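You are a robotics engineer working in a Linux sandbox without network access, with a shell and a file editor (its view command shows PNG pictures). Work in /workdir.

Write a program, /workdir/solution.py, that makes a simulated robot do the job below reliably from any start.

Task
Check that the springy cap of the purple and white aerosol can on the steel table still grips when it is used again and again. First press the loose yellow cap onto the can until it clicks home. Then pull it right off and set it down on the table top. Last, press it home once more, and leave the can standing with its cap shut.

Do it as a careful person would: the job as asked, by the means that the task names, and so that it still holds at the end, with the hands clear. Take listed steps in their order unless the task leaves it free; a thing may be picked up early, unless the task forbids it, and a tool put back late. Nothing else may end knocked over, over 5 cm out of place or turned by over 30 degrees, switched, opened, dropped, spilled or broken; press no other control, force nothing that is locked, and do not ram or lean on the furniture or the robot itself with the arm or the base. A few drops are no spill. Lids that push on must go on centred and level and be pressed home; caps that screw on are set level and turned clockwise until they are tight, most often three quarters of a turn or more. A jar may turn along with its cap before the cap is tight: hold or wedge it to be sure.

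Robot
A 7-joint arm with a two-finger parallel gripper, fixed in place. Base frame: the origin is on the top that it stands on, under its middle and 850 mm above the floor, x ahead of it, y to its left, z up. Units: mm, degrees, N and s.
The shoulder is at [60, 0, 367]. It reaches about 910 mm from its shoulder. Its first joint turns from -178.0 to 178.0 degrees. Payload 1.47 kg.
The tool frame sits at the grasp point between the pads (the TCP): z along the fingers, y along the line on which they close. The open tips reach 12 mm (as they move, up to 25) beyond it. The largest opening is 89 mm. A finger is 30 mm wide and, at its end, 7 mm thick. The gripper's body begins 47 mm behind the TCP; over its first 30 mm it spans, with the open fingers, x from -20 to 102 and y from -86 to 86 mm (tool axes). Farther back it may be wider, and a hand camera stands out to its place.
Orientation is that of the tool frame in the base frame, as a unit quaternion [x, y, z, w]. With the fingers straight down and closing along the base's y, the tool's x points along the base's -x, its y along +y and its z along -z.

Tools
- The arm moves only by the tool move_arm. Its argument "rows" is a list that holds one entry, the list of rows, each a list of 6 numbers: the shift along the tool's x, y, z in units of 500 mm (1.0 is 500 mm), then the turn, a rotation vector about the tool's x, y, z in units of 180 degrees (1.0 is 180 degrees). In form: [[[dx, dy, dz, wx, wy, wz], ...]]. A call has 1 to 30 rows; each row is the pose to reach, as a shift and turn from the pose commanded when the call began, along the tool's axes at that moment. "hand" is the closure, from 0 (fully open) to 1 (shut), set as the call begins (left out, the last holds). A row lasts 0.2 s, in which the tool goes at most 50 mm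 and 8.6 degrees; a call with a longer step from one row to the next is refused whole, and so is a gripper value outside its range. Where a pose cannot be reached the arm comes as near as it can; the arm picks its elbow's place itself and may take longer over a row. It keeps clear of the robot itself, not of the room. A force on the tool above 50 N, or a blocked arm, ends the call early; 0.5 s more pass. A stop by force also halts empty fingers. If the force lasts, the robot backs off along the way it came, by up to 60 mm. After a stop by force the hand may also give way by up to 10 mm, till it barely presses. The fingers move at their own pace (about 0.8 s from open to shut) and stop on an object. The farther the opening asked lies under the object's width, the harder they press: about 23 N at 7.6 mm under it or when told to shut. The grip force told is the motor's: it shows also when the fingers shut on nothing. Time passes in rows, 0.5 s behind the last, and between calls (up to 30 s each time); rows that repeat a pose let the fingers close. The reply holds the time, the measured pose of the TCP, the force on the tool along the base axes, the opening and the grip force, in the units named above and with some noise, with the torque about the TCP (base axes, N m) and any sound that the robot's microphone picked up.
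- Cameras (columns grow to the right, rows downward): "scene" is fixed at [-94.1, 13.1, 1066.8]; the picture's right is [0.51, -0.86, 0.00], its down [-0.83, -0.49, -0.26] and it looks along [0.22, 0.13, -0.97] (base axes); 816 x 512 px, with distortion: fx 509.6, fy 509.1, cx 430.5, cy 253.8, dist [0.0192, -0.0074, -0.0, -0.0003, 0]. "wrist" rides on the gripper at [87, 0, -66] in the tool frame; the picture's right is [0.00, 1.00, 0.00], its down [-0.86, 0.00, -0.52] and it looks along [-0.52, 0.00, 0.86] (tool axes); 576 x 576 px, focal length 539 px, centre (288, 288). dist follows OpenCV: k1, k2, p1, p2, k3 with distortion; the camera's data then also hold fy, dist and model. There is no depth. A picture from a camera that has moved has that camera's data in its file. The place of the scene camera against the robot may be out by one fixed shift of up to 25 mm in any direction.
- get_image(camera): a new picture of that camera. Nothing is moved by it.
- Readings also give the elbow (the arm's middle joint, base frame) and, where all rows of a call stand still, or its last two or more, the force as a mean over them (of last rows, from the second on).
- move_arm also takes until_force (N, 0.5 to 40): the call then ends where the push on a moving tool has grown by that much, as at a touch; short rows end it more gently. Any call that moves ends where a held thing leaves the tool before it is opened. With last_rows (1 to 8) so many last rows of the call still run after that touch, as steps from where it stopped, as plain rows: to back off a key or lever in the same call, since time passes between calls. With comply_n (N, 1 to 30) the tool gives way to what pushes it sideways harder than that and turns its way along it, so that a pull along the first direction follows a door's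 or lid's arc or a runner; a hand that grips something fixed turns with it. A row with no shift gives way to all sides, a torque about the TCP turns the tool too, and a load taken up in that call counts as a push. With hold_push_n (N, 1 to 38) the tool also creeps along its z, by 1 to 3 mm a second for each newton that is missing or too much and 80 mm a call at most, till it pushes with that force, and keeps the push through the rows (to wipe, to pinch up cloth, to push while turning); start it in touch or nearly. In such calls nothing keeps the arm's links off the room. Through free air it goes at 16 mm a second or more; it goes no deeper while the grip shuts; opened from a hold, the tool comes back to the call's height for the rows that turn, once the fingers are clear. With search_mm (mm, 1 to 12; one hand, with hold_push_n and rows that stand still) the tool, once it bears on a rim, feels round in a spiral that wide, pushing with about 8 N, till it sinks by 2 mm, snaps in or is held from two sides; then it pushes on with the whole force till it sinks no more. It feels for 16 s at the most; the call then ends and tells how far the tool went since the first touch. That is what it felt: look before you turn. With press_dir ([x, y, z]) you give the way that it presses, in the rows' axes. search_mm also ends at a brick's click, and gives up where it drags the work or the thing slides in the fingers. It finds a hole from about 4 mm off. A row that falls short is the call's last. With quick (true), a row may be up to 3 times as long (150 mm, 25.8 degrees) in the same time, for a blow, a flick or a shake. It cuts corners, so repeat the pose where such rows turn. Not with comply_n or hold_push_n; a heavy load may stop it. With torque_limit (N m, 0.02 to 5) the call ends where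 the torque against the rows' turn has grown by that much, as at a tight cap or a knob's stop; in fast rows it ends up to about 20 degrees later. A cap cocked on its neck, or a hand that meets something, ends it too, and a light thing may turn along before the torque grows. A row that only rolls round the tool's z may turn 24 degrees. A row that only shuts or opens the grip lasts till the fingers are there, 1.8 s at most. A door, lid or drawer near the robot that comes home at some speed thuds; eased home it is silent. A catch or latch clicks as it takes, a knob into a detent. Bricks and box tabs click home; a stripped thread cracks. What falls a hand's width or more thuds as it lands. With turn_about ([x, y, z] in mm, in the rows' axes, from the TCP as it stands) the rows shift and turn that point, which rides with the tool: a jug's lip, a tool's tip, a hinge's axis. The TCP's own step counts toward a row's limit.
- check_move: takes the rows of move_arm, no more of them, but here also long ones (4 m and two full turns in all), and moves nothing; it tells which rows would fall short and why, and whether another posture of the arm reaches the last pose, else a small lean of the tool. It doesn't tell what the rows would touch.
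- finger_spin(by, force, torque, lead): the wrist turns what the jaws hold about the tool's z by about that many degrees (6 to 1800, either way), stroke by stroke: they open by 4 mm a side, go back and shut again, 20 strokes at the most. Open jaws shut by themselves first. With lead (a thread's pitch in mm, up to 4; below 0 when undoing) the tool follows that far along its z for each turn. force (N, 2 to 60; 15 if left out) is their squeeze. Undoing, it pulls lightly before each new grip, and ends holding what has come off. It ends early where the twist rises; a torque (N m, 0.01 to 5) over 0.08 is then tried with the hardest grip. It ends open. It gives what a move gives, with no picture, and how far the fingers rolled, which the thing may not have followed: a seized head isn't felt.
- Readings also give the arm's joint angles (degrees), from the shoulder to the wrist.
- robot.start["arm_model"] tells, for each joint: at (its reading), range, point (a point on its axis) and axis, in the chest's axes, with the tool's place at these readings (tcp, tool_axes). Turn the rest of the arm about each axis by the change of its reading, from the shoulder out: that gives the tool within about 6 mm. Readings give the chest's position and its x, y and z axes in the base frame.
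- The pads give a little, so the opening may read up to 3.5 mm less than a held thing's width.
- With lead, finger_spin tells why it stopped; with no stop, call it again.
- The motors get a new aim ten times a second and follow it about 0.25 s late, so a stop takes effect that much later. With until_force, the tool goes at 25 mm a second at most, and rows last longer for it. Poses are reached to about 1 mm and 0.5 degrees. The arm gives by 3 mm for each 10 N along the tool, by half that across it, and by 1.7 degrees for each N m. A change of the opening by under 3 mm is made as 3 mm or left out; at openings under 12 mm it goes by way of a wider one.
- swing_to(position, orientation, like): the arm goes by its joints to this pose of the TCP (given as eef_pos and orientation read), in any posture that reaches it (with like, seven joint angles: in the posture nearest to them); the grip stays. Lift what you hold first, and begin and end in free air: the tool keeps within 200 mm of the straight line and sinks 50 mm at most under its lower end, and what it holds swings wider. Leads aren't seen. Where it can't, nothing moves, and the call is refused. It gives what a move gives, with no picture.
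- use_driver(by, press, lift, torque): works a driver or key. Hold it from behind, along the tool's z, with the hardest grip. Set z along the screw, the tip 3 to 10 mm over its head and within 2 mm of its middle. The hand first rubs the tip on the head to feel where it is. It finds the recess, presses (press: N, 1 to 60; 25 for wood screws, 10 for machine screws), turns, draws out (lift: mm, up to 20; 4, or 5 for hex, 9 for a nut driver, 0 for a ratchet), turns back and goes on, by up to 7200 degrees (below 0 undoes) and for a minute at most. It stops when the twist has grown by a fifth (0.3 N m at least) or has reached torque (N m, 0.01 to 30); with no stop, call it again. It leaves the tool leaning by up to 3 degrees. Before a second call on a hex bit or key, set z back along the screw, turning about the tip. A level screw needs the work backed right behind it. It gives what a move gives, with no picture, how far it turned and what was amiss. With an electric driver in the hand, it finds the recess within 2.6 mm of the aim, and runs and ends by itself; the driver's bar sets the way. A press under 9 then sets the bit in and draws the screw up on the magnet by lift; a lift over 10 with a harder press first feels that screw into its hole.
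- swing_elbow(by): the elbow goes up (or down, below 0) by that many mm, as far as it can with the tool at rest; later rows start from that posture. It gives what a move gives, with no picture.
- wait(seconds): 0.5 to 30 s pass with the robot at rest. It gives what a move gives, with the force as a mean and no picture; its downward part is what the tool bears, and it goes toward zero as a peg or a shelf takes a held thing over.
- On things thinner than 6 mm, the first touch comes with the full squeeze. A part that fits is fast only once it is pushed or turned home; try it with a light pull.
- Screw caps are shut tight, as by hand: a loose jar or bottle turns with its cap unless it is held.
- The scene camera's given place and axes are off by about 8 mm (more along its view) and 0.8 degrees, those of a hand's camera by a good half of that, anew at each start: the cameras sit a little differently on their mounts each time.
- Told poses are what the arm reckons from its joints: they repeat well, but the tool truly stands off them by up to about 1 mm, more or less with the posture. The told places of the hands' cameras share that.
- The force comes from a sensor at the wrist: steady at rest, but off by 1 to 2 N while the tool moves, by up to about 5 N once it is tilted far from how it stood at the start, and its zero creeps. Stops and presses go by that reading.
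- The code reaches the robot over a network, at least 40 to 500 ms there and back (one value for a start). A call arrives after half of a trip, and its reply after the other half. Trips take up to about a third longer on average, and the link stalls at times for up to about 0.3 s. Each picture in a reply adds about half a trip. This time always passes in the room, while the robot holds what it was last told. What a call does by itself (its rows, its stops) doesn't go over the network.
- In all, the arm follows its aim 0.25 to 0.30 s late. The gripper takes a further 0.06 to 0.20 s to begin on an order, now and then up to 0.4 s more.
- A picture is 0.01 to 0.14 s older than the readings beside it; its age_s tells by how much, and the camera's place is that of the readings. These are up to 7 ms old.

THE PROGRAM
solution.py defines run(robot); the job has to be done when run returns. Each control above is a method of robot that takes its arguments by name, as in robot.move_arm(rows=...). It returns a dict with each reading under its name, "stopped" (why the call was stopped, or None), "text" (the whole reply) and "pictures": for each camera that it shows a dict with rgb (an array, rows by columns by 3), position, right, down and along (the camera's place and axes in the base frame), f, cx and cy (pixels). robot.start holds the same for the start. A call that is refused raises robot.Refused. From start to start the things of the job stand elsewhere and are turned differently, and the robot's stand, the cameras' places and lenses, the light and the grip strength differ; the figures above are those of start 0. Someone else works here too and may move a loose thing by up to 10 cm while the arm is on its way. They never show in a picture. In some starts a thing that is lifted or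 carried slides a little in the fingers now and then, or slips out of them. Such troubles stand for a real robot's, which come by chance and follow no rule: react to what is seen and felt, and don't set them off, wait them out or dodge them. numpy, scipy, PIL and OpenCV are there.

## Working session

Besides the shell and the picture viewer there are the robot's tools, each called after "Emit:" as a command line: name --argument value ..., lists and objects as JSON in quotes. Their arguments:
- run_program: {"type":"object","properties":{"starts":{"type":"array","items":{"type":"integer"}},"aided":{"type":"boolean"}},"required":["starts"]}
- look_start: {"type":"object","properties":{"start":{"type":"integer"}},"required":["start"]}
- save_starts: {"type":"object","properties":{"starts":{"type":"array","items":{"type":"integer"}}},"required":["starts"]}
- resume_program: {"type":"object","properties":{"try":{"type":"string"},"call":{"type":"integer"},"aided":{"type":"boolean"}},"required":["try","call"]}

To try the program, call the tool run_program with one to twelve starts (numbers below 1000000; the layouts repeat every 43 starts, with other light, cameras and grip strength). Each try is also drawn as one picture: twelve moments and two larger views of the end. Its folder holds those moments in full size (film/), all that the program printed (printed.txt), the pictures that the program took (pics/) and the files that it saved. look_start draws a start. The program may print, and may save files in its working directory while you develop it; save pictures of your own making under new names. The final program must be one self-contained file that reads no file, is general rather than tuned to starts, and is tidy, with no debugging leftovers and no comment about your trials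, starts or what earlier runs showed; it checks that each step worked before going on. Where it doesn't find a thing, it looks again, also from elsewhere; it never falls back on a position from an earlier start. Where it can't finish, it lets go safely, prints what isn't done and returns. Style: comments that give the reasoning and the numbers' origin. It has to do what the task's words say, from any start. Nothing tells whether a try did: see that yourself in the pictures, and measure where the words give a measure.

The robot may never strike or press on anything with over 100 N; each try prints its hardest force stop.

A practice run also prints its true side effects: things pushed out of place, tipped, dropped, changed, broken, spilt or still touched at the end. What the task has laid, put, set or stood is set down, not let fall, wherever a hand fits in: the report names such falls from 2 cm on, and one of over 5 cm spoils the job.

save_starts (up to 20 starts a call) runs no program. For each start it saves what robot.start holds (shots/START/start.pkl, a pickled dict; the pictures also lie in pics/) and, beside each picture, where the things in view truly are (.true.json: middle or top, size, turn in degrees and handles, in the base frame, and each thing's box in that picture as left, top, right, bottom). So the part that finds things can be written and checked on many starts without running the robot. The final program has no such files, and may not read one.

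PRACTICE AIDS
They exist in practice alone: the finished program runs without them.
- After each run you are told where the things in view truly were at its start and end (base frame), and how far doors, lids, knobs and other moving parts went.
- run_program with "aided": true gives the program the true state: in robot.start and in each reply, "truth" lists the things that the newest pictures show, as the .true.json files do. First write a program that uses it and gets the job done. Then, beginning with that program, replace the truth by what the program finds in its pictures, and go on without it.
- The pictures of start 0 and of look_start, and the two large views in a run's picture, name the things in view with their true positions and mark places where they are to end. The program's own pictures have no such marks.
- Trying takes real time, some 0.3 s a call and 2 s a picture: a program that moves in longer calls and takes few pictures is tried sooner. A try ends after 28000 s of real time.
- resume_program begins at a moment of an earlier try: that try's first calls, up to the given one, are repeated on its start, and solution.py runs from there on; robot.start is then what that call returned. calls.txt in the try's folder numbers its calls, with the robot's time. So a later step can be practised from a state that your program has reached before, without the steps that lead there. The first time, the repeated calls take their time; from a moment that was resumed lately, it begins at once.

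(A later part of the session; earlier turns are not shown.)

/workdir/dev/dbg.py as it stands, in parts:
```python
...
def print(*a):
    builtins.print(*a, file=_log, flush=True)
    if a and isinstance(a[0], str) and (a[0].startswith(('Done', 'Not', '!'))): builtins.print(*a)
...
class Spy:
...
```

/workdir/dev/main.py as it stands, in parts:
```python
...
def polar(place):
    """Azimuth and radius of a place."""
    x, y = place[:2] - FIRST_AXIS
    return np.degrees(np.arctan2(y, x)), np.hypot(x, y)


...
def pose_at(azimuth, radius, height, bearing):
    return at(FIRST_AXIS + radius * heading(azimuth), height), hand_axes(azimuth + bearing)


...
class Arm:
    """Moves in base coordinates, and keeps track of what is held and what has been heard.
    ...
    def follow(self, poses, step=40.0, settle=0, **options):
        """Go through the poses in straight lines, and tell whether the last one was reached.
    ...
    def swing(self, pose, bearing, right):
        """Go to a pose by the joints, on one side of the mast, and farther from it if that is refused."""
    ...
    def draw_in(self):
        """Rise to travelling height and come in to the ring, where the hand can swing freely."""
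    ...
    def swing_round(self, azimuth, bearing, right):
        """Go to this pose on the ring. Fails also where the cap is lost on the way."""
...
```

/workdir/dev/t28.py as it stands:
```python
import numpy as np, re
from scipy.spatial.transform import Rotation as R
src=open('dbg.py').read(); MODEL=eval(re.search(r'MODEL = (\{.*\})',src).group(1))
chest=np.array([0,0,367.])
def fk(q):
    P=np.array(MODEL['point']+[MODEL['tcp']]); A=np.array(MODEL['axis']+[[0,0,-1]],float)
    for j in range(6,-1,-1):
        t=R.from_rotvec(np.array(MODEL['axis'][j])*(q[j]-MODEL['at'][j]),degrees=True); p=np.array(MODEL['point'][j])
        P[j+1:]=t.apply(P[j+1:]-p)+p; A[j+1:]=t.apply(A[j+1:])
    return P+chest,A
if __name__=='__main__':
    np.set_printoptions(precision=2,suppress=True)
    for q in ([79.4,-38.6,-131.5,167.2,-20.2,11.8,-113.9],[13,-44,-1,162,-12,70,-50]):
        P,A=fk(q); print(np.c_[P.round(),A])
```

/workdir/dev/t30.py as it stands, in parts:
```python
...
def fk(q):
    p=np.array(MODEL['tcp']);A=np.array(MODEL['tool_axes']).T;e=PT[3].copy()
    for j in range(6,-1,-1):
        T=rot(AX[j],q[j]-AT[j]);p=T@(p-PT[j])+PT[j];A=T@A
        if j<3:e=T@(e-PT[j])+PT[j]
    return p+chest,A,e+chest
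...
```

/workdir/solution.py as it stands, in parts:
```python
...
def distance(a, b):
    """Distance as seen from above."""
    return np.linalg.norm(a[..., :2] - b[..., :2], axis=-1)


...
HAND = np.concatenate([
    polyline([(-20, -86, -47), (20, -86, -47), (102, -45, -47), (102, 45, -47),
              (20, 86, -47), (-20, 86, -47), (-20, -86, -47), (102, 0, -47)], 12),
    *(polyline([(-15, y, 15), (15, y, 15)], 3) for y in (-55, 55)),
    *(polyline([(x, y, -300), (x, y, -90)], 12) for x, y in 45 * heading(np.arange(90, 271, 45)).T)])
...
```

Emit:
resume_program --try "107_start120" --call 17

```text
start 120: the program ran to its end; ended at 38 s after 6 calls; force stops 0; side effects: none; picture: runs/111_start120/film.png
truly, at the start (base frame, mm): aerosol can middle [128.0, -172.0, 115.0], turned -3.0 degrees; steel side table top [153.0, -87.0, 0.0], turned -135.0 degrees; white hand towel middle [393.0, -240.0, 272.0], its own corners [[456.0, -174.0, 73.0], [334.0, -313.0, 75.0], [333.0, -317.0, 106.0], [463.0, -181.0, 108.0]], 5% lying open; nail brush middle [318.0, -247.0, 15.0], turned -135.0 degrees; lid middle [269.0, -127.0, 30.0], turned -135.0 degrees
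truly, at the end (base frame, mm): aerosol can middle [128.0, -172.0, 115.0], turned -3.0 degrees; steel side table top [153.0, -87.0, 0.0], turned -135.0 degrees; white hand towel middle [393.0, -240.0, 272.0], its own corners [[456.0, -174.0, 73.0], [334.0, -313.0, 75.0], [333.0, -317.0, 106.0], [463.0, -181.0, 108.0]], 5% lying open; lid middle [269.0, -127.0, 30.0], turned -135.0 degrees; nail brush middle [318.0, -247.0, 15.0], turned -135.0 degrees
truly, parts that move: lever of the door to the golf den turns from 0 (shut) to 40 (open) degrees: -0 at the start, -0 to -0 on the way, -0 at the end
[264.  -22.3 320.6] [160.4, 53.3, -175.1, 157.9, 10.0, 80.5, 47.2] [-129.9, 71.9, 584.1]
False [264.  -22.3 320.6] [160.4, 53.3, -175.1, 157.9, 10.0, 80.5, 47.2] [-129.9, 71.9, 584.1]
```

```bash
cd /workdir/dev; cat > probe_up.py <<'E'


def run(robot):
    arm = Arm(Spy(robot))
    arm.draw_in()
    P = lambda *a: builtins.print(*a, arm.position, np.round(arm.joints), np.round(arm.state['elbow']))
    P('start')
    az = polar(arm.position)[0]
    for r, z in ((125, 480), (125, 695), (150, 760)):
        P('rows', r, z, arm.follow([pose_at(az + 8, r, z, 0)]))
        ok = arm.swing(pose_at(0, 125, z, 0), 0, False)
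        P('swing', ok)
        if ok: break
    P(arm.swing_round(-30, 90, False))
E
cat main.py dbg.py probe_up.py > ../solution.py
```

```text
(no output)
```

Emit:
resume_program --try "107_start120" --call 17

```text
start 120: the program ran to its end; ended at 50 s after 12 calls; force stops 0; side effects: none; picture: runs/112_start120/film.png
truly, at the start (base frame, mm): aerosol can middle [128.0, -172.0, 115.0], turned -3.0 degrees; steel side table top [153.0, -87.0, 0.0], turned -135.0 degrees; white hand towel middle [393.0, -240.0, 272.0], its own corners [[456.0, -174.0, 73.0], [334.0, -313.0, 75.0], [333.0, -317.0, 106.0], [463.0, -181.0, 108.0]], 5% lying open; nail brush middle [318.0, -247.0, 15.0], turned -135.0 degrees; lid middle [269.0, -127.0, 30.0], turned -135.0 degrees
truly, at the end (base frame, mm): aerosol can middle [128.0, -172.0, 115.0], turned -3.0 degrees; steel side table top [153.0, -87.0, 0.0], turned -135.0 degrees; white hand towel middle [393.0, -240.0, 272.0], its own corners [[456.0, -174.0, 73.0], [334.0, -313.0, 75.0], [333.0, -317.0, 106.0], [463.0, -181.0, 108.0]], 5% lying open; lid middle [269.0, -127.0, 30.0], turned -135.0 degrees; nail brush middle [318.0, -247.0, 15.0], turned -135.0 degrees
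start [264.  -22.3 320.6] [ 160.   53. -175.  158.   10.   80.   47.] [-130.   72.  584.]
rows 125 480 True [185.7   3.5 480.1] [ 162.   56. -172.  131.    4.  117.  -14.] [-142.   73.  573.]
swing False [185.7   3.5 480.1] [ 162.   56. -172.  131.    4.  117.  -14.] [-142.   73.  573.]
rows 125 695 True [185.3   4.8 695.4] [ 150.   28. -167.   70.    3.  148.  -18.] [-13.  55. 650.]
swing True [185.1   0.5 695.2] [  0. -26.   0.  70.  -0. 148.   0.] [-22.  -1. 653.]
True [ 245.8 -107.9  319.9] [ -8. -54.  -7. 159. -18.  79. -68.] [-146.   24.  580.]
```

```bash
cd /workdir/dev; cp main_v8.py ../solution.py; cat > t32.py <<'E'
from t30 import *
for az in (-100,-60,-20,20,60,100):
    j1=az+180 if az<0 else az-180
    for s in (1,-1):
        q0=np.array([j1,26,172*s,70,0,148,0.])
        out=[]
        for tgt in (0,-102,az):
            q1=np.array([tgt,-26,0,70,0,148,0.]);R_=[];
            for t in np.linspace(0,1,21):
                p,A,e=fk(q0+t*(q1-q0));H=m.HAND@A.T+p
                k=m.distance(H,m.FIRST_AXIS).argmax();R_.append((m.distance(H,m.FIRST_AXIS).max(),m.polar(H[k])[0],H[k,2],p[2]))
            out.append(np.round(max(R_)).astype(int).tolist())
        print(az,s,out)
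E
python3 t32.py
```

```text
-100 1 [[444, 130, 844, 609], [444, 84, 844, 609], [444, 85, 844, 609]]
-100 -1 [[444, -42, 844, 609], [444, -88, 844, 609], [444, -87, 844, 609]]
-60 1 [[444, 152, 844, 609], [444, 106, 844, 609], [444, 125, 844, 609]]
-60 -1 [[444, -20, 844, 609], [444, -66, 844, 609], [444, -47, 844, 609]]
-20 1 [[444, 174, 844, 609], [444, 128, 844, 609], [444, 165, 844, 609]]
-20 -1 [[444, 2, 844, 609], [444, -44, 844, 609], [444, -7, 844, 609]]
20 1 [[444, -2, 844, 609], [444, -48, 844, 609], [444, 7, 844, 609]]
20 -1 [[444, -174, 844, 609], [444, 140, 844, 609], [444, -165, 844, 609]]
60 1 [[444, 20, 844, 609], [444, -26, 844, 609], [444, 47, 844, 609]]
60 -1 [[444, -152, 844, 609], [444, 162, 844, 609], [444, -125, 844, 609]]
100 1 [[444, 42, 844, 609], [444, -4, 844, 609], [444, 87, 844, 609]]
100 -1 [[444, -130, 844, 609], [444, -176, 844, 609], [444, -85, 844, 609]]
```

```bash
cd /workdir; wc -l dev/main.py; awk 'length>120' dev/main.py; python3 -m py_compile dev/main.py && echo ok; ls dev; md5sum solution.py dev/main*.py
```

```text
1285 dev/main.py
ok
__pycache__
brief.py
data.py
dbg.py
e1.py
e2.py
e3.py
e4.py
e5.py
ed.py
flip.py
kin.py
lib.py
m.jpg
m2.jpg
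main.py
main_v1.py
main_v10a.py
main_v10b.py
main_v2.py
main_v3.py
main_v4.py
main_v5.py
main_v6a.py
main_v6b.py
main_v6c.py
main_v6d.py
main_v6e.py
main_v7.py
main_v8.py
main_v8a.py
main_v9a.py
main_v9b.py
main_v9c.py
main_v9d.py
main_v9e.py
mk.sh
mont.py
ov.py
p.py
part1.py
part2.py
part3.py
plate.py
pre.py
probe83.py
probe98.py
probe_tip.py
probe_tip2.py
probe_tip3.py
probe_up.py
r.jpg
rect.py
room.py
see.sh
sheet.py
sheet0.jpg
sheet1.jpg
sheet2.jpg
sheet3.jpg
t1.py
t10.py
t11.py
t12.py
t13.py
t14.py
t15.py
t16.py
t17.py
t18.py
t19.py
t2.py
t20.py
t21.py
t22.py
t23.py
t24.py
t25.py
t26.py
t27.py
t28.py
t29.out
t29.py
t3.py
t30.py
t31.py
t32.py
t4.py
t5.py
t6.py
t7.py
t8.py
t9.py
tipsim.py
unwrap.py
v0.png
v12.png
v83.png
v98.png
vis.py
x1.py
x2.py
x3.py
x4.py
x5.py
x6.py
x7.py
ff9844ff66340ba46b797fc86dece2de  solution.py
e973bda0722e0c96633fe74f899ca619  dev/main.py
0e25f32705298f71048b7a1384794665  dev/main_v1.py
72737018883944e5e76e66af3cfbe3fa  dev/main_v10a.py
160124bbe6bbe497c6ffe89adb39fba7  dev/main_v10b.py
2f5ff911ce40414f56cd40600c65faf1  dev/main_v2.py
72ca88c15bbca69a13bc3cb3c65b5551  dev/main_v3.py
35785eb2fcb49fa57ba6e0eddcc14149  dev/main_v4.py
388807e2b6f8c19ff6ef7b194d4bff15  dev/main_v5.py
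55b2fd6f0a64c07acda0922cf79d1f41  dev/main_v6a.py
b74b2142fa66ef93f4b8f080cb2f9699  dev/main_v6b.py
52a3f7fe173c6887fcdcf48a64faf0bc  dev/main_v6c.py
63d85ee5d123cb1072397cf1dc95f1a4  dev/main_v6d.py
e3dfea12a74710af432cc48e98a5da17  dev/main_v6e.py
ede8b9b68096f0c75e52e9a3376f70d2  dev/main_v7.py
ff9844ff66340ba46b797fc86dece2de  dev/main_v8.py
ff9844ff66340ba46b797fc86dece2de  dev/main_v8a.py
494417dba5699758c618a4f34f89f3e6  dev/main_v9a.py
c8c43107613f807b00d8fabaeddc3d34  dev/main_v9b.py
b22299c8cd0a3941e146efbc5708011b  dev/main_v9c.py
2ec497ce43f77b6044bdeaeca650094c  dev/main_v9d.py
0d641ddb3b6dc0db4cf9a40059d24e54  dev/main_v9e.py
```

```bash
cd /workdir; sed -n 1,420p dev/main.py
```

```text
"""Press the cap onto the aerosol can, pull it off, set it down, and press it home again.

The cap holds a little more than the can weighs, so a plain pull only lifts the can, and there is
no second hand to hold it. The can is therefore carried by its cap to the edge of the robot's
mounting plate and rests lightly against that edge while the cap is pulled: friction holds it back.
At the end the can is put back in its place.

Can and cap are found by colour and measured by fitting their outlines to the hand camera's
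pictures. Every step is checked by sight, sound or force, and is repeated if it did not work.

Units are mm, degrees and N, in the base frame. An "azimuth" is an angle about the arm's first
axis. The hand's "yaw" is the way its camera stands out, and its "bearing" is yaw minus azimuth:
0 with the camera outward.
"""
from collections import namedtuple
from contextlib import suppress

import cv2
import numpy as np
from scipy.ndimage import map_coordinates
from scipy.optimize import least_squares
from scipy.spatial.transform import Rotation

UP = np.array([0.0, 0.0, 1.0])
UPRIGHT = np.eye(3)
BEARINGS = range(-180, 181, 5)

# The can and its cap, as measured with the cameras and the wrist's force sensor.
RADIUS = 33.0               # of both
CAP_HEIGHT = 60.0
CAN_HEIGHT = 230.0          # up to the tip of the nozzle
SEAT = 200.0                # height of the cap's rim when it is shut
LABEL = (10.0, 152.0)       # the purple part of the can; the white collar follows up to 194
CAN_WEIGHT = 5.0
PRESS = 17.0                # the cap clicks home at about 12 N

# The robot. Its mounting plate is a slab that overhangs the table; these are its measured corners.
FIRST_AXIS = np.array([60.0, 0.0])
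PLATE_LOW = np.array([-150.0, -129.0])
PLATE_HIGH = np.array([137.0, 212.0])
PLATE_UNDER = 68.0
PLATE_TOP = 100.0
MAST = np.array([-112.0, 175.0])        # the scene camera's post, which stands on the plate

# Radii from the first axis between which the hand has room.
NEAR = 150.0                # within it, the wrist has to stay farther out than the fingers
FAR = 340.0                 # beyond it, a wall or what hangs on it may be in the way

# How far the hand leans toward its camera's side.
LEAN = 12.0                 # as a rule: the camera then sees the can's body past a held cap
STEEP = 32.0                # near the first axis: puts the wrist 130 mm farther out
TIPPED = -35.0              # turns a cap taken at LEAN by 47 degrees, to its balance on an edge: atan(33 / 30)
ROLL = 22.0                 # mm that the hand then goes on, half the way from that edge to the cap's middle

# Heights of the TCP.
GRIP = 33.0                 # over the cap's rim: the tips, up to 25 mm lower, stay clear of table and can
HOVER = 140.0               # over a loose cap, which is then in full view
PASS = 270.0                # the tips pass over the bare can
OVER_CAP = SEAT + 95        # the tips pass over the shut cap
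OVER_CAN = SEAT + 105       # a held cap passes 40 mm over the nozzle
TRAVEL = 320.0              # the same for a cap that has slid far down in the fingers

# Openings of the gripper. The thin cap gives, so these lie well under its 66 mm.
OPEN = 89.0
LIGHT = 59.0                # about 7 N: carries the loose cap and leaves it nearly round
FIRM = 55.0                 # the full squeeze, once the can backs the cap's wall


class Failure(Exception):
    """A step could not be done."""


# ---------------------------------------------------------------------------------------- geometry

def wrap(angle):
    return (angle + 180) % 360 - 180


def heading(angle):
    return np.array([np.cos(np.radians(angle)), np.sin(np.radians(angle))])


def polar(place):
    """Azimuth and radius of a place."""
    x, y = place[:2] - FIRST_AXIS
    return np.degrees(np.arctan2(y, x)), np.hypot(x, y)


def distance(a, b):
    """Distance as seen from above."""
    return np.linalg.norm(a[..., :2] - b[..., :2], axis=-1)


def at(place, height):
    return np.array([place[0], place[1], height])


def polyline(corners, count):
    return np.concatenate([np.linspace(a, b, count) for a, b in zip(corners, corners[1:])])


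def grid_around(point, spread, step):
    steps = [np.arange(-half, half + 1, step) for half in spread]
    return point + np.stack(np.meshgrid(*steps), -1).reshape(-1, 3)


def hand_axes(yaw, lean=LEAN):
    """Orientation of the hand with its fingers down."""
    return Rotation.from_euler("ZXY", [yaw, 180, -lean], degrees=True)


def pose_at(azimuth, radius, height, bearing):
    return at(FIRST_AXIS + radius * heading(azimuth), height), hand_axes(azimuth + bearing)


def plate_gap(places):
    """Distance to the mounting plate as seen from above; negative inside its outline."""
    beyond = np.maximum(PLATE_LOW - places[..., :2], places[..., :2] - PLATE_HIGH)
    return np.linalg.norm(np.maximum(beyond, 0), axis=-1) + np.minimum(beyond.max(-1), 0)


def clear_of_plate(place, margin=RADIUS + 18):
    """The nearest place that far from the plate; by default a cap and a finger beside it fit in."""
    away = plate_gap(place[:2] + 0.1 * np.eye(2)) - plate_gap(place[:2] - 0.1 * np.eye(2))
    return place[:2] + max(0, margin - plate_gap(place)) * away / np.linalg.norm(away)


# ---------------------------------------------------------------------------------------- planning

# Points on the hand in tool axes, after the gripper's given sizes: the front of its body, the open
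# fingertips, and the side of the wrist (45 mm in radius) that faces away from the camera.
HAND = np.concatenate([
    polyline([(-20, -86, -47), (20, -86, -47), (102, -45, -47), (102, 45, -47),
              (20, 86, -47), (-20, 86, -47), (-20, -86, -47), (102, 0, -47)], 12),
    *(polyline([(-15, y, 15), (15, y, 15)], 3) for y in (-55, 55)),
    *(polyline([(x, y, -300), (x, y, -90)], 12) for x, y in 45 * heading(np.arange(90, 271, 45)).T)])


def ring_pose(azimuth, bearing):
    """A travelling pose. The table is cramped, so hand and camera keep within 320 mm of the first axis."""
    return pose_at(azimuth, 215 - 35 * heading(bearing)[0], TRAVEL, bearing)


def gap_to_can(hand, wrist, fingers, can):
    """Room between the standing can and the hand's points, or the motor of the sixth joint.

    By the arm's model that motor sits 76 mm from the wrist toward the arm's foot. It is about 45 mm
    in radius, sticks out 105 mm to one side, and comes down to the can's dome when the hand leans.
    """
    side = np.cross(at(FIRST_AXIS, wrist[2]) - wrist, fingers)
    side /= np.linalg.norm(side)
    motor = wrist + 76 * np.cross(fingers, side) + np.outer(np.linspace(-10, 60, 4), side)
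    return min(np.maximum(distance(hand, can) - RADIUS, hand[:, 2] - CAN_HEIGHT).min(),
               np.hypot(distance(motor, can), np.maximum(motor[:, 2] - SEAT, 0)).min() - RADIUS - 45)


def bearing_cost(tcp, bearing, can=None, lean=LEAN):
    """How awkward this bearing is at this place. The weights rank the risks: a knock counts most."""
    axes = hand_axes(polar(tcp)[0] + bearing, lean)
    hand, fingers = axes.apply(HAND) + tcp, axes.apply([0, 0, 1])
    wrist = tcp - 247 * fingers     # by the arm's model
    # Mast and wrist are 30 and 45 mm in radius, and the forearm needs another 45.
    gap = min(np.maximum(plate_gap(hand), hand[:, 2] - PLATE_TOP).min(), distance(wrist, MAST) - 120)
    if can is not None and distance(can, tcp) > RADIUS:
        to_can = gap_to_can(hand, wrist, fingers, can)
        if to_can < 0:
            return np.inf
        gap = min(gap, to_can)
    # The elbow folds only so far: the wrist has to stay 200 mm from the first axis, and 245 mm when
    # the hand is down at the table.
    cramped = (245 if tcp[2] < 150 else 200) - polar(wrist)[1]
    overreach = distance(hand, FIRST_AXIS).max() - 320
    return (40 * max(0, 3 - gap) + 8 * max(0, 25 - gap) + 3 * max(0, cramped) + max(0, overreach)
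            + 0.15 * abs(bearing))


def shunned(bearing, failed):
    """Extra cost near bearings that did not work, enough to outweigh any mild awkwardness."""
    return sum(300 for other in failed if abs(wrap(bearing - other)) < 35)


def best_bearings(cost):
    """Up to four clearly different bearings that are not much worse than the best one, which leads."""
    costs = {bearing: cost(bearing) for bearing in BEARINGS}
    ranked = []
    for bearing in sorted(costs, key=costs.get):
        if costs[bearing] < min(costs.values()) + 120 and all(abs(bearing - other) >= 20 for other in ranked):
            ranked.append(bearing)
    return ranked[:4]


def set_down_cost(place, bearing, can, lean):
    """How awkward it is to arrive at the usual lean and to set the cap down at this one."""
    tcp, (azimuth, radius) = at(place, GRIP), polar(place)
    cost = bearing_cost(tcp, bearing, can)
    if lean != TIPPED:
        return cost + (lean != LEAN and bearing_cost(tcp, bearing, can, lean))
    way = at(heading(azimuth + bearing), 0)
    cost += max(bearing_cost(each, azimuth + bearing - polar(each)[0], can, lean) for each in (tcp, tcp - ROLL * way))
    # By the arm's model, tipping takes the last joint just to its limit at a radius of 240 mm with a
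    # bearing of 92, and at 280 mm with 60. Short of that line the elbow has to swing far out.
    cost += 4 * max(0, 360 - radius - 1.3 * abs(bearing))
    # The wrist leans out by 142 mm, and no sensor tells when it meets a wall.
    return cost + 5 * max(0, polar(tcp - (142 + ROLL) * way)[1] - FAR)


def resting_places(cap, can):
    """Places to set the cap down: on the arc from where it stood to the can, as both are on the table.

    A radius of 190 mm or more is within easy reach, and up to 30 mm short of FAR the hand has room.
    """
    azimuth, radius = polar(cap)
    return [clear_of_plate(FIRST_AXIS + np.clip(radius, 190, FAR - 30) * heading(each))
            for each in np.linspace(azimuth, polar(can)[0], 6)]


def route_between(corners, first, last):
    """Stations (place, bearing) about 25 mm apart. The hand turns late, once it is well drawn in."""
    lengths = np.cumsum(np.r_[0, distance(corners[1:], corners[:-1]) + 0.01])
    count = int(max(lengths[-1] / 25, abs(last - first) / 8)) + 2
    return [(np.array([np.interp(t * lengths[-1], lengths, part) for part in corners.T]),
             first + (last - first) * t * t) for t in np.linspace(0, 1, count)]


def routes_to_plate(can, first, rests):
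    """Routes for the can to 7 mm before an edge of the plate, best first, each with that edge's normal.

    The can comes straight in to a radius of 240 mm before it goes round, away from the things at
    the wall. At the edge a pad has to face the plate: pushed the other way, the can would swing
    between the pads.
    """
    azimuth, radius = polar(can)
    via = FIRST_AXIS + min(radius, 240) * heading(azimuth)
    options = []
    for side, along in ((0, 1), (90, 0), (-90, 0)):
        normal = heading(side)
        for slide in np.linspace(PLATE_LOW[along] + 12, PLATE_HIGH[along] - 12, 20):
            spot = np.clip(1000 * normal, PLATE_LOW, PLATE_HIGH) + (RADIUS + 7) * normal
            spot[along] = slide
            grazing = RADIUS + 5 - plate_gap(np.linspace(via, spot, 30)[3:]).min()
            cramped = 155 - polar(spot)[1]
            # The hand needs 110 mm between the can and a resting place, preferably the cap's own.
            crowding = min(6 * rank + max(0, 110 - distance(spot, rest)) for rank, rest in enumerate(rests))
            cost = distance(via, spot) + 20 * max(0, grazing) + 20 * max(0, cramped) + 5 * crowding
            for turn in (-105, -90, -75, 75, 90, 105):
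                last = wrap(side + turn - polar(spot)[0])
                awkward = bearing_cost(at(spot, SEAT + GRIP), last) + 0.2 * abs(last - first) + abs(abs(turn) - 90)
                options.append((cost + awkward, spot, last, normal))
    for _, spot, last, normal in sorted(options, key=lambda option: option[0])[:60]:
        yield route_between(np.array([can, via, spot]), first, last), normal


# ------------------------------------------------------------------------------------------ seeing

class Shape(namedtuple("Shape", "name radius low high solid")):
    """A solid cylinder, or just a band round one, between two heights over its foot."""

    def outline(self, eye, count, frame):
        """Its outline from `eye`, as four runs of points: bottom, one side, top, the other side.

        Places count from the foot, and the rows of `frame` are the shape's axes. An end shows its
        near arc, or its far arc where the eye looks onto the end face of a solid.
        """
        eye = eye @ np.linalg.inv(frame)
        facing = np.arctan2(eye[..., 1], eye[..., 0])[..., None]
        away = np.maximum(np.hypot(eye[..., 0], eye[..., 1]), self.radius + 1)
        half = np.arccos(self.radius / away)[..., None]
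        t = (np.arange(count) + 0.5) / count
        bottom = 2 * t * (half - np.pi * (self.solid & (eye[..., 2:] < self.low))) - half
        top = 2 * t * (np.pi * (self.solid & (eye[..., 2:] > self.high)) - half) + half
        turn = facing[..., None] + np.stack([bottom, half + 0 * t, top, 0 * t - half], -2)
        z = self.low + (self.high - self.low) * np.stack([0 * t, t, 0 * t + 1, 1 - t])
        return np.stack([self.radius * np.cos(turn), self.radius * np.sin(turn), z + 0 * turn], -1) @ frame


CAN = Shape("can", RADIUS, *LABEL, False)
COLLAR = Shape("collar", RADIUS, LABEL[1], 194.0, False)
CAP = Shape("cap", RADIUS - 0.3, 0.0, CAP_HEIGHT, True)             # its rounded edges look a trifle smaller
SKIRT = Shape("skirt", CAP.radius, 0.0, CAP_HEIGHT - 1.5, False)    # the wall of a cap whose top is in the hand


class Fit(namedtuple("Fit", "foot axis support")):
    """Where a shape is, and what share of each run of its outline the picture bears out."""

    @property
    def middle(self):
        return self.foot + CAP_HEIGHT / 2 * self.axis

    @property
    def lying(self):
        return abs(self.axis[2]) < 0.95     # over 18 degrees off the vertical

    @property
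    def upright(self):
        return self.axis[2] >= 0.95

    @property
    def yaw(self):
        return np.degrees(np.arctan2(self.axis[1], self.axis[0]))


class Picture:
    """One camera picture, and the means to find the can and the cap in it."""

    def __init__(self, data):
        self.eye = np.array(data["position"], float)
        self.axes = np.array([data["right"], data["down"], data["along"]], float)
        self.focal = np.array([data["f"], data.get("fy", data["f"])], float)
        self.centre = np.array([data["cx"], data["cy"]], float)
        self.dist = data.get("dist", (0, 0, 0, 0, 0))
        rgb = np.asarray(data["rgb"], np.float32)
        self.size = np.array(rgb.shape[1::-1])
        # Steel, walls and robot are grey, so the well-lit pale pixels give the colour cast away.
        top = rgb.max(2)
        grey = rgb[(top - rgb.min(2) < 0.25 * top) & (top > 50) & (top < 245)]
        if len(grey) > 1000:
            rgb = rgb / np.median(grey / grey.mean(1, keepdims=True), axis=0)
        red, green, blue = self.colours = cv2.split(cv2.GaussianBlur(rgb, (0, 0), 0.8))
        # The excess of green is positive for yellow, negative for purple, and nil for grey and wood.
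        excess = 2 * green - red - blue
        self.tint = {CAP: excess, SKIRT: excess, CAN: -excess, COLLAR: red + green - 2 * blue}
        # As a share of the brightness it holds in shade too (the 30 tames the grain in the dark).
        # The masks are half on at 7 % and 11 %; the second terms rule out green and red.
        total = red + green + blue + 30
        self.mask = {CAP: np.clip(np.minimum(excess, red - blue) / total / 0.07 - 0.5, 0, 1),
                     CAN: np.clip(np.minimum(-excess, 4 * (blue - green)) / total / 0.11 - 0.5, 0, 1)}

    def pixels(self, points):
        seen = (points - self.eye) @ self.axes.T
        xy = np.clip(seen[..., :2] / np.maximum(seen[..., 2:], 1), -1.5, 1.5)   # the lens model folds back beyond
        r2 = (xy ** 2).sum(-1, keepdims=True)
        k1, k2, _, _, k3 = self.dist
        return xy * (1 + r2 * (k1 + r2 * (k2 + r2 * k3))) * self.focal + self.centre

    def inside(self, pixels):
        return ((pixels > 1) & (pixels < self.size - 2)).all(-1)

    def behind_plate(self, points):
        """Which points the overhanging plate hides; their edges are not to be expected."""
        sight = points - self.eye
        shares = [np.clip((level - self.eye[2]) / np.minimum(sight[..., 2:], -1), 0, 1)
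                  for level in (PLATE_UNDER, PLATE_TOP)]
        crossing = np.any([plate_gap(self.eye + share * sight) < 0 for share in shares], 0)
        return crossing & (points[..., 2] < PLATE_UNDER)

    @staticmethod
    def sample(image, pixels):
        flat = map_coordinates(image, [pixels[..., 1].ravel(), pixels[..., 0].ravel()], order=1)
        return flat.reshape(pixels.shape[:-1])

    def contour(self, points):
        """An outline's pixels, its outward normals, and the scale there in pixels per mm."""
        pixels = self.pixels(points)
        along = np.gradient(pixels, axis=-2)
        normals = along[..., ::-1] * [-1, 1] / (np.linalg.norm(along, axis=-1, keepdims=True) + 1e-9)
        scale = self.focal[0] / np.linalg.norm(points - self.eye, axis=-1, keepdims=True)
        return pixels, normals, scale

    def best_match(self, shape, feet, frame=UPRIGHT):
        """The foot whose outline best has the colour inside and none outside, and its score up to 1."""
        points = shape.outline(self.eye - feet, 10, frame) + feet[:, None, None]
        pixels, normals, scale = self.contour(points)
        inner, middle, outer = (pixels + normals * scale * mm for mm in (-4, -1.5, 4))
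        mask = self.mask[shape]
        gain = np.maximum(self.sample(mask, inner), self.sample(mask, middle)) - self.sample(mask, outer)
        # The steel mirrors a thing below its foot, so the bottom run counts least and the top most.
        # Dividing by 24 at least, of 40 in all, keeps an outline that is barely in view from winning.
        in_view = self.inside(inner) & self.inside(outer) & ~self.behind_plate(points)
        weight = in_view * np.array([[0.5], [1], [1.5], [1]])
        scores = (gain * weight).sum((1, 2)) / np.maximum(weight.sum((1, 2)), 24)
        return feet[scores.argmax()], scores.max()

    def search(self, shape):
        """The best match anywhere near the robot. A cap may also be on the plate or partly under it."""
        feet = grid_around(at(FIRST_AXIS, 0), (520, 520, 0), 4.0)
        feet = feet[distance(feet, FIRST_AXIS) < 520]
        gap = plate_gap(feet)
        feet = np.r_[feet[gap > -20], feet[gap < 0] + PLATE_TOP * UP] if shape is CAP else feet[gap > 0]
        # Only places whose axis touches the colour are worth scoring.
        near = cv2.dilate(np.uint8(self.mask[shape] > 0.5), np.ones((15, 15)))
        axis = np.outer(np.linspace(shape.low, shape.high, 6), UP)
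        feet = feet[self.sample(near, self.pixels(feet[:, None] + axis)).any(1)]
        return self.best_match(shape, feet) if len(feet) else (None, 0.0)

    def edges(self, shape, points, reach, close):
        """Edge pixels within `reach` mm across an outline, its normals, and which edges are real."""
        pixels, normals, scale = self.contour(points)
        offsets = np.maximum(reach * scale, 3) * np.linspace(-1, 1, 41)
        probes = pixels[..., None, :] + normals[..., None, :] * offsets[..., None]

        def slope(image):
            return np.gradient(self.sample(image, probes), axis=-1) / np.gradient(offsets, axis=-1)

        # The tint tells the right edge from others, but it fades toward a cylinder's sides. Once
        # the outline is close, the sides therefore go by the change of all three colours.
        strength = -slope(self.tint[shape])
        if close:
            strength[1::2] = np.linalg.norm([slope(colour)[1::2] for colour in self.colours], axis=0)
        # The centroid of the peak's crest places the edge to a fraction of a pixel.
        peak = strength.max(-1, keepdims=True)
        best = np.take_along_axis(offsets, strength.argmax(-1)[..., None], -1)
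        crest = np.maximum(strength - 0.6 * peak, 0) * (abs(offsets - best) < 2.5) + 1e-9
        found = pixels + normals * (crest * offsets).sum(-1, keepdims=True) / crest.sum(-1, keepdims=True)
        # A real edge about halves the tint and stands out of the grain: by 20 levels, or by 10 for
        # a cap that may lie in the plate's shade, or by 10 levels a pixel at the sides.
        inner, outer = (self.sample(self.tint[shape], found + normals * px) for px in (-3, 3))
        good = (inner > (10 if shape is CAP else 20)) & (outer < 0.55 * inner)
        if close:
            good[1::2] = peak[1::2, :, 0] > 10
        return found, normals, good & self.inside(probes).all(-1) & ~self.behind_plate(points)

    def fit(self, shape, foot, doubts, frame=UPRIGHT):
        """Refine a guess on the picture's edges, in ever narrower passes; None with too few edges.

        `doubts` says how far the guess may be out in height (mm) and in its two tilts (degrees).
        For a thing on the table these are the camera's own errors, about 4 mm and half a degree.
        """
        pose = np.array([*foot, 0.0, 0.0])
        guess, doubt = pose.copy(), np.array([30, 30, *doubts])
```

```bash
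cd /workdir; sed -n 420,860p dev/main.py
```

```text
        def tilt(values):
            return Rotation.from_rotvec(values[3:] @ frame[:2], degrees=True)

        def misses(values):
            points = tilt(values).apply(own[good]) + values[:3]
            return ((self.pixels(points) - found[good]) * normals[good]).sum(1)

        def misfit(values):     # Cauchy's loss, so that print, glints and fingers do not pull
            off = misses(values) / (0.5 * reach)
            return np.r_[np.sign(off) * np.sqrt(np.log1p(off ** 2)) * 0.25 * reach, (values - guess) / doubt]

        for reach in (8, 5, 3, 1.5, 1):
            turn, runs = tilt(pose), []
            for part in (CAN, COLLAR) if shape is CAN else (shape,):
                own = part.outline(turn.inv().apply(self.eye - pose[:3]), 30, frame)
                runs.append((own, *self.edges(part, own @ turn.as_matrix().T + pose[:3], reach, reach < 8)))
            own, found, normals, good = map(np.concatenate, zip(*runs))
            if good.sum() < 20:
                return None
            pose = least_squares(misfit, pose, max_nfev=30).x
        # An edge within about a pixel bears a point out; a hidden point speaks neither for nor against.
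        hits = good.copy()
        hits[good] = abs(misses(pose)) < 1.2
        hidden = self.behind_plate(own @ tilt(pose).as_matrix().T + pose[:3])
        return Fit(pose[:3], tilt(pose).apply(frame[2]), (hits + 0.4 * hidden).mean(1))

    def standing_can(self, guess=None):
        """The can, if it is seen standing on the table."""
        foot, score = self.search(CAN)
        feet = [] if guess is None else [at(guess, 0)]
        if score > 0.15:
            # Its mirror image blurs the distance, so fits also begin nearer and farther, by twice their reach.
            away = at(foot - self.eye, 0) / max(distance(foot, self.eye), 1)
            feet += [foot + shift * away for shift in (0, 16, -16)]
        fits = [self.fit(CAN, each, (4, 0.5, 0.5)) for each in feet]
        best = max((fit for fit in fits if fit and abs(fit.foot[2]) < 22),
                   key=lambda fit: fit.support.sum(), default=None)
        # The label's top edge fixes the height, so it must show, as must a third of the 8 runs in all.
        return best if best and best.support[2] > 0.3 and best.support.sum() > 2.8 else None

    def cap_near(self, rim, spread, part=CAP, frame=UPRIGHT, doubts=(20, 4, 4)):
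        """A cap off the table, with the middle of its rim within `spread` of `rim`."""
        foot, score = self.best_match(CAP, grid_around(rim, spread, 3.0), frame)
        return self.fit(part, foot, doubts, frame) if score > 0.3 else None

    def cap_on(self, can):
        """The cap, if it is on this can, shut or not, with over half of its outline to be seen."""
        seat = can.foot + SEAT * can.axis
        cap = self.cap_near(seat, (6, 6, 12))
        return cap if cap and cap.support.sum() > 2.2 and np.linalg.norm(cap.foot - seat) < 20 else None

    def tipped_caps(self, foot, tilt):
        """Fits of a cap near `foot` that lies on its side (tilt 90) or leans on something."""
        middle = foot + heading(tilt) @ [CAP_HEIGHT / 2, RADIUS] * UP
        lying, matches = tilt == 90, []
        for yaw in np.linspace(0, 180 if lying else 360, 12, endpoint=False):
            frame = Rotation.from_euler("yz", [tilt, yaw], degrees=True).as_matrix().T
            feet = grid_around(middle - CAP_HEIGHT / 2 * frame[2], (40, 40, 0), 4.0)
            matches.append((*self.best_match(CAP, feet, frame), frame))
        fits = [self.fit(CAP, guess, (4, 20, 0.5 if lying else 20), frame)
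                for guess, _, frame in sorted(matches, key=lambda match: -match[1])[:2]]
        # A leaning cap has one more freedom, so it takes more than half of the outline to prove it.
        return [fit for fit in fits
                if fit and fit.support.sum() > (2 if lying else 2.6) and abs(fit.middle[2] - middle[2]) < 22]

    def loose_cap(self):
        """The loose cap: standing, which is preferred in doubt, or else lying or leaning after a fall."""
        foot, score = self.search(CAP)
        if score < 0.2:
            return None
        fit = self.fit(CAP, foot, (4, 0.5, 0.5))
        standing = [fit] if fit and fit.support[2] > 0.5 and abs(fit.foot[2] - foot[2]) < 22 else []
        fits = standing + self.tipped_caps(foot, 90) or self.tipped_caps(foot, 40)
        return max(fits, key=lambda fit: fit.support.sum() + 0.5 * (not fit.lying), default=None)

    def by_its_ends(self, cap):
        """The fit with its axis from the open end to the closed one.

        The closed end is evenly lit; inside the open end it is darker by far than on the rim.
        """
        toward = cap.axis * np.sign(cap.axis @ (self.eye - cap.middle))
        rays = heading(np.arange(0, 360, 15)).T @ np.linalg.svd(toward[None])[2][1:]
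        radii = np.array([20, 23, 26, 29.5, 30.5, 31.5, 32.5])[:, None, None]     # three inside, four on the rim
        pixels = self.pixels(cap.middle + CAP_HEIGHT / 2 * toward + radii * rays)
        light = self.sample(self.colours[1], pixels)[:, self.inside(pixels).all(0)]
        hollow = light.size and np.median(light[:3].mean(0) / light[3:].max(0)) < 0.75
        axis = -toward if hollow else toward
        return Fit(cap.middle - CAP_HEIGHT / 2 * axis, axis, cap.support)


# ------------------------------------------------------------------------------------------ moving

class Arm:
    """Moves in base coordinates, and keeps track of what is held and what has been heard.

    A mast stands behind the robot, and the elbow meets it with the first joint near -44 degrees.
    The arm thus works on one side of it or the other: "right" is with that joint under -92.
    """

    def __init__(self, robot):
        self.robot = robot
        self.state = robot.start
        self.model = robot.start["arm_model"]
        self.chest = np.array(robot.start["chest position"], float)
        self.opening = OPEN
        self.holding = False
        self.sounds = ""

    @property
    def position(self):
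        return np.array(self.state["eef_pos"], float)

    @property
    def axes(self):
        return Rotation.from_quat(self.state["orientation"])

    @property
    def joints(self):
        return self.state["joint angles"]

    @property
    def force(self):
        return np.array(self.state.get("mean force", self.state["force"]), float)

    @property
    def yaw(self):
        x, y, _ = self.axes.apply([0, 1, 0])
        return np.degrees(np.arctan2(x, -y))

    @property
    def lean(self):
        return -np.degrees(np.arcsin(self.axes.apply([1, 0, 0])[2]))

    @property
    def bearing(self):
        """Near half a turn, the last joint, which turns against the bearing, tells its sign."""
        bearing = wrap(self.yaw - polar(self.position)[0])
        if abs(bearing) > 120 and bearing * self.joints[6] > 0:
            bearing -= 360 * np.sign(bearing)
        return bearing

    @property
    def faces_right(self):
        return self.joints[0] < -44

    @property
    def sprawls(self):
        """Whether the elbow has swung out toward the walls. Over a hand at the table it is 600 mm up."""
        return self.state["elbow"][2] < 550

    @property
    def cap_shut(self):
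        """The cap snaps as it goes home and pops as it comes off; the later sound counts."""
        return self.sounds.rfind("snap") > self.sounds.rfind("pop")

    def listen(self, reply):
        self.sounds += reply.get("text", "").partition("heard")[2].partition("\n")[0]
        return reply

    def look(self, camera="wrist"):
        return Picture(self.listen(self.robot.get_image(camera=camera))["pictures"][camera])

    def command(self, control, **arguments):
        """Run a control and return why it stopped. A grip gone slack closes by 4 mm to feel for the cap."""
        self.state = self.listen(control(**arguments))
        stopped = self.state["stopped"] or ""
        if self.holding and self.state["grasp_force"] < 1:
            self.grip(max(self.opening - 4, 45))
        return stopped

    def closure(self, opening):
        """The `hand` argument for this opening, which is noted as the one asked."""
        self.opening = opening
        return 1 - opening / OPEN

    def grip(self, opening):
        """Four still rows give the fingers their 0.8 s. Never quite shut, they press only on a thing."""
        self.holding = False
        self.command(self.robot.move_arm, rows=[[[0] * 6] * 4], hand=self.closure(opening))
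        self.holding = opening < OPEN and self.state["grasp_force"] > 1

    def rows(self, poses):
        """Poses as the robot's rows, in units of 500 mm and 180 degrees."""
        back, rows = self.axes.inv(), [[0] * 6]
        for place, axes in poses:
            turn = (back * axes).as_rotvec() / np.pi
            if np.linalg.norm(turn - rows[-1][3:]) > 1.2:       # past half a turn the vector flips: undo that
                turn *= 1 - 2 / np.linalg.norm(turn)
            rows.append(np.r_[back.apply(place - self.position) / 500, turn].tolist())
        return [rows[1:]]

    def miss(self, pose):
        """How far the hand is from a pose; a degree counts 2 mm, as it does for the camera."""
        return np.linalg.norm(pose[0] - self.position) + 2 * np.degrees((pose[1].inv() * self.axes).magnitude())

    def follow(self, poses, step=40.0, settle=0, **options):
        """Go through the poses in straight lines, and tell whether the last one was reached.

        Rows stay under the limits of 50 mm and 8.6 degrees. `settle` repeats the last row, which
        brings the arm to rest and makes the force reading a mean.
        """
        path, (here, facing) = [], (self.position, self.axes)
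        for place, axes in poses:
            turn = (facing.inv() * axes).as_rotvec(degrees=True)
            count = int(max(np.linalg.norm(place - here) / step, np.linalg.norm(turn) / 7.5)) + 1
            path += [(here + t * (place - here), facing * Rotation.from_rotvec(t * turn, degrees=True))
                     for t in np.arange(1, count + 1) / count]
            here, facing = place, axes
        hitches = 0
        while path:
            part, path = path[:24], path[24:]
            rows = self.rows(part + part[-1:] * (0 if path else settle))
            stopped = self.command(self.robot.move_arm, rows=rows, **options)
            options.pop("hand", None)
            # Two stops are no reason to give up: the elbow came too near the robot's own body, or
            # the cap was reported lost but is still in the fingers.
            if hitches < 4 and ("robot's body" in stopped or "left the tool" in stopped and self.holding):
                hitches += 1
                if "robot's body" in stopped:
                    self.command(self.robot.swing_elbow, by=-15)
                path = part[np.argmin([self.miss(pose) for pose in part]):] + path
            elif stopped or self.miss(part[-1]) > 12:
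                return False
        return True

    def move(self, position, axes=None, **options):
        return self.follow([(position, self.axes if axes is None else axes)], **options)

    def reaches(self, poses):
        return "fall short" not in self.listen(self.robot.check_move(rows=self.rows(poses)))["text"]

    def posture(self, pose, guess, first_range):
        """Joint angles for a pose by the arm's model, with the upper arm twisted as little as may be."""
        model = self.model
        joints = list(zip(model["at"], np.array(model["point"]), np.array(model["axis"])))

        def misfit(angles):
            tcp, axes = np.array(model["tcp"]), Rotation.from_matrix(np.transpose(model["tool_axes"]))
            for angle, (rest, point, axis) in zip(angles[::-1], joints[::-1]):
                turn = Rotation.from_rotvec(axis * (angle - rest), degrees=True)
                tcp, axes = turn.apply(tcp - point) + point, turn * axes
            askew = (axes.inv() * pose[1]).as_rotvec(degrees=True)
            return np.r_[tcp + self.chest - pose[0], 3 * askew, 0.05 * angles[2]]

        # 20 degrees short of each limit leave room for the rows that follow; the elbow can spare only 10.
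        low, high = np.transpose(model["range"]) + [[20], [-20]]
        low[0], high[0] = first_range
        high[3] += 10
        found = least_squares(misfit, np.clip(guess, low + 1, high - 1), bounds=(low, high), xtol=1e-4)
        return found.x if np.linalg.norm(found.fun) < 15 else None

    def swing(self, pose, bearing, right):
        """Go to a pose by the joints, on one side of the mast, and farther from it if that is refused."""
        folded = [polar(pose[0])[0], -40, 0, 130, 0, 100, -bearing]     # elbow up and behind, fingers down
        for margin in (0, 10, 20):
            like = self.posture(pose, folded, (-155, -92 - margin) if right else (-8 + margin, 155))
            if like is None:
                break
            with suppress(self.robot.Refused):
                for _ in range(3):
                    stopped = self.command(self.robot.swing_to, position=pose[0].tolist(),
                                           orientation=pose[1].as_quat().tolist(), like=like.tolist())
                    if not ("left the tool" in stopped and self.holding):
                        break
                return not stopped and self.miss(pose) < 12
        return False

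    def back_off(self):
        """A hand far out with its camera outward retreats 60 mm, lest the camera sweep along a wall."""
        if abs(self.bearing) < 80 and polar(self.position)[1] > 350:
            self.move(self.position - at(60 * heading(self.yaw), 0), step=15)

    def raise_elbow(self):
        if self.sprawls:
            with suppress(self.robot.Refused):
                self.command(self.robot.swing_elbow, by=120)

    def draw_in(self):
        """Rise to travelling height and come in to the ring, where the hand can swing freely."""
        for _ in range(3):
            azimuth, radius = polar(self.position)
            poses = [(at(self.position, max(self.position[2], TRAVEL)), self.axes)]
            ring = ring_pose(azimuth, self.bearing)
            if radius > polar(ring[0])[1] + 25:
                poses.append(ring)
            if self.miss(poses[-1]) < 10 or self.follow(poses) or self.joints[3] < 177:
                return
            # The elbow is at its limit of 181 degrees, and the wrist cannot get past the shoulder: give it room.
            self.move(self.position + at(30 * heading(azimuth), 0), step=15, until_force=8)

    def swing_round(self, azimuth, bearing, right):
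        """Go to this pose on the ring. Fails also where the cap is lost on the way."""
        held = self.holding
        self.draw_in()
        if self.joints[1] > 0:
            # The elbow has come up from the table the other way round the shoulder. No swing leads
            # out of that posture, but rows work in it.
            self.raise_elbow()
            now = polar(self.position)[0], self.bearing
            ring = [ring_pose(*each) for each in np.linspace(now, (azimuth, bearing), 10)]
            return self.reaches(ring) and self.follow(ring)
        if right != self.faces_right:
            # With the hand high and close in, the upper arm is upright enough to pass the mast, and
            # the whole arm stays within 230 mm of the first axis.
            for side, height in ((not right, 480), (not right, 695), (right, 695), (right, 480)):
                if not self.swing(pose_at(-102 if side else 0, 125, height, 0), 0, side):
                    return False
        return self.holding == held and self.swing(ring_pose(azimuth, bearing), bearing, right)

    def sides(self, azimuth):
        """The sides of the mast from which the twisted arm reaches this azimuth, the present one first."""
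        return [right for right in (self.faces_right, not self.faces_right)
                if (azimuth < -48 if right else azimuth > -112)]

    def go_over(self, tcp, hover, bearings, lean=LEAN, offset=0):
        """Hover over `tcp` with the first of the bearings at which the arm can also get down to it.

        The hand stops `offset` mm to its camera's side. Far out it feels its way, and a touch rules
        that bearing out. Fails also where the cap is lost on the way.
        """
        held, (azimuth, radius) = self.holding, polar(tcp)
        care = {"until_force": 10} if radius > FAR else {}
        choices = [(side, bearing) for side in self.sides(azimuth) for bearing in bearings]
        if bearings and distance(self.position, tcp) < 60 and abs(bearings[0] - self.bearing) < 25:
            choices.insert(0, (None, bearings[0]))      # nearly there: no swing is needed
        for side, bearing in choices:
            if side is None or self.swing_round(azimuth, bearing, side):
                yaw = azimuth + bearing
                height = max(hover, self.position[2] if side is None else TRAVEL)
                over = at(tcp[:2] + offset * heading(yaw), height)
                way = [(at(self.position, height), self.axes), (over, hand_axes(yaw))]
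                # The lean comes on the way down, or at once where the offset makes room for it.
                down = [(over + t * (tcp - over), hand_axes(yaw, LEAN + min(t + offset / 45, 1) * (lean - LEAN)))
                        for t in (1 / 3, 2 / 3, 1)]
                if self.reaches(way + down) and self.follow(way + [(at(over, hover), hand_axes(yaw))], **care):
                    return True
            if self.holding != held:
                break
        return False


# ----------------------------------------------------------------------------------------- the job

class Job:
    """The steps of the job, and what has been seen so far."""

    def __init__(self, robot):
        self.arm = Arm(robot)
        self.can = None             # where the can was last seen or put
        self.cap = None             # the cap's last fit while it was not in the hand
        self.rests = []             # places to set the cap down
        self.route = []             # the can's way from its own place to the plate
        self.normal = None          # of the plate's edge at the end of that route
        self.can_bearing = None     # the route's bearing at the station that the can has reached
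        self.empty_force = 0.0      # the upward force reading while the hand bears nothing

    # Finding things

    def note(self):
        """Look with the hand camera, remember what it shows, and return the fits by shape."""
        picture = self.arm.look()
        can, cap = picture.standing_can(self.can), None
        if can:
            self.can = can.foot[:2]
        if not self.arm.holding:
            cap = can and picture.cap_on(can) or picture.loose_cap()
            if cap:
                cap = self.cap = picture.by_its_ends(cap)
        return {CAN: can, CAP: cap}

    def find(self, shape):
        """Look from one place after another until the hand camera sees the can or the cap.

        The scene camera is coarse and the arm hides much from it, so it only says where to look.
        When it has nothing new to say, the hand goes round the table, half a picture at a time.
        """
        arm, aims = self.arm, []
        known = self.can if shape is CAN else self.cap and self.cap.middle
        last = polar(arm.position if known is None else known)[0]
        sweep = sorted(range(-120, 111, 23), key=lambda aim: abs(aim - last))
        if known is not None:
            sweep.insert(0, last)

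        def seen_from(azimuth, bearing):
            return any(arm.swing_round(azimuth, bearing, right) for right in arm.sides(azimuth)) and self.note()[shape]

        while sweep and len(aims) < 16:
            hint, score = arm.look("scene").search(shape)
            fresh = score > 0.1 and all(abs(polar(hint)[0] - aim) > 6 for aim in aims)
            aims.append(polar(hint)[0] if fresh else sweep.pop(0))
            # The camera looks back past the fingers, so the hand stands 38 degrees beyond its aim,
            # away from the mast. A held cap blocks that view and leaves only the nearer ground.
            side = -1 if aims[-1] > 60 or arm.faces_right else 1
            if seen_from(aims[-1] + side * (10 if arm.holding else 38), 90 * side):
                return
        # Looking inward shows what is under the plate's overhang.
        if not any(seen_from(aim, 0) for aim in (last, last - 40, last + 40)):
            raise Failure(f"the {shape.name} cannot be found")

    def look_for(self, shape):
        if not self.note()[shape]:
            self.find(shape)

    def survey(self):
        self.arm.back_off()
        self.find(CAN)
        if self.cap is None:
            self.find(CAP)

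    def go_over_can(self, hover, failed=()):
        """Hover over the can, at the route's bearing once there is one, and not at those that failed."""
        arm, tcp = self.arm, at(self.can, SEAT + GRIP)
        usual, weight = (arm.bearing, 0.05) if self.can_bearing is None else (self.can_bearing, 1)
        bearings = best_bearings(
            lambda bearing: bearing_cost(tcp, bearing) + weight * abs(bearing - usual) + shunned(bearing, failed))
        # 15 mm to the camera's side, a held cap leaves more of the can in view.
        held = arm.holding
        if not arm.go_over(tcp, hover, bearings, offset=15 * held) and held == arm.holding:
            raise Failure("the arm cannot get over the can")

    # The loose cap

    def cap_approach(self, cap, tcp, blocked):
        """The lean and the bearings for taking the cap.

        The camera should point outward near the arm's foot, and inward far out, which turns the
        hand's flat side to the wall. A lying cap is taken square on, and best with the camera toward
        its closed end, which tipping then turns up. Next best is the open end; taken by both ends
        it can only be moved.
        """
        azimuth, radius = polar(cap.middle)

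        def cost(lean, bearing):
            quarters = wrap(azimuth + bearing - cap.yaw) / 90
            awkward = (0, 130, 100)[abs(round(quarters))] + 1200 * (quarters - round(quarters)) ** 2
            awry = radius < NEAR and abs(bearing) > 40 or radius > FAR and abs(bearing) < 140
            # After a steep grip an upright cap has to be taken a second time; any other has to anyway.
            steep = (200 if cap.upright else 30) * (lean == STEEP)
            return (bearing_cost(tcp, bearing, self.can, lean) + awkward * cap.lying + 250 * awry + steep
                    + 0.05 * abs(bearing - self.arm.bearing) + shunned(bearing, blocked))
```

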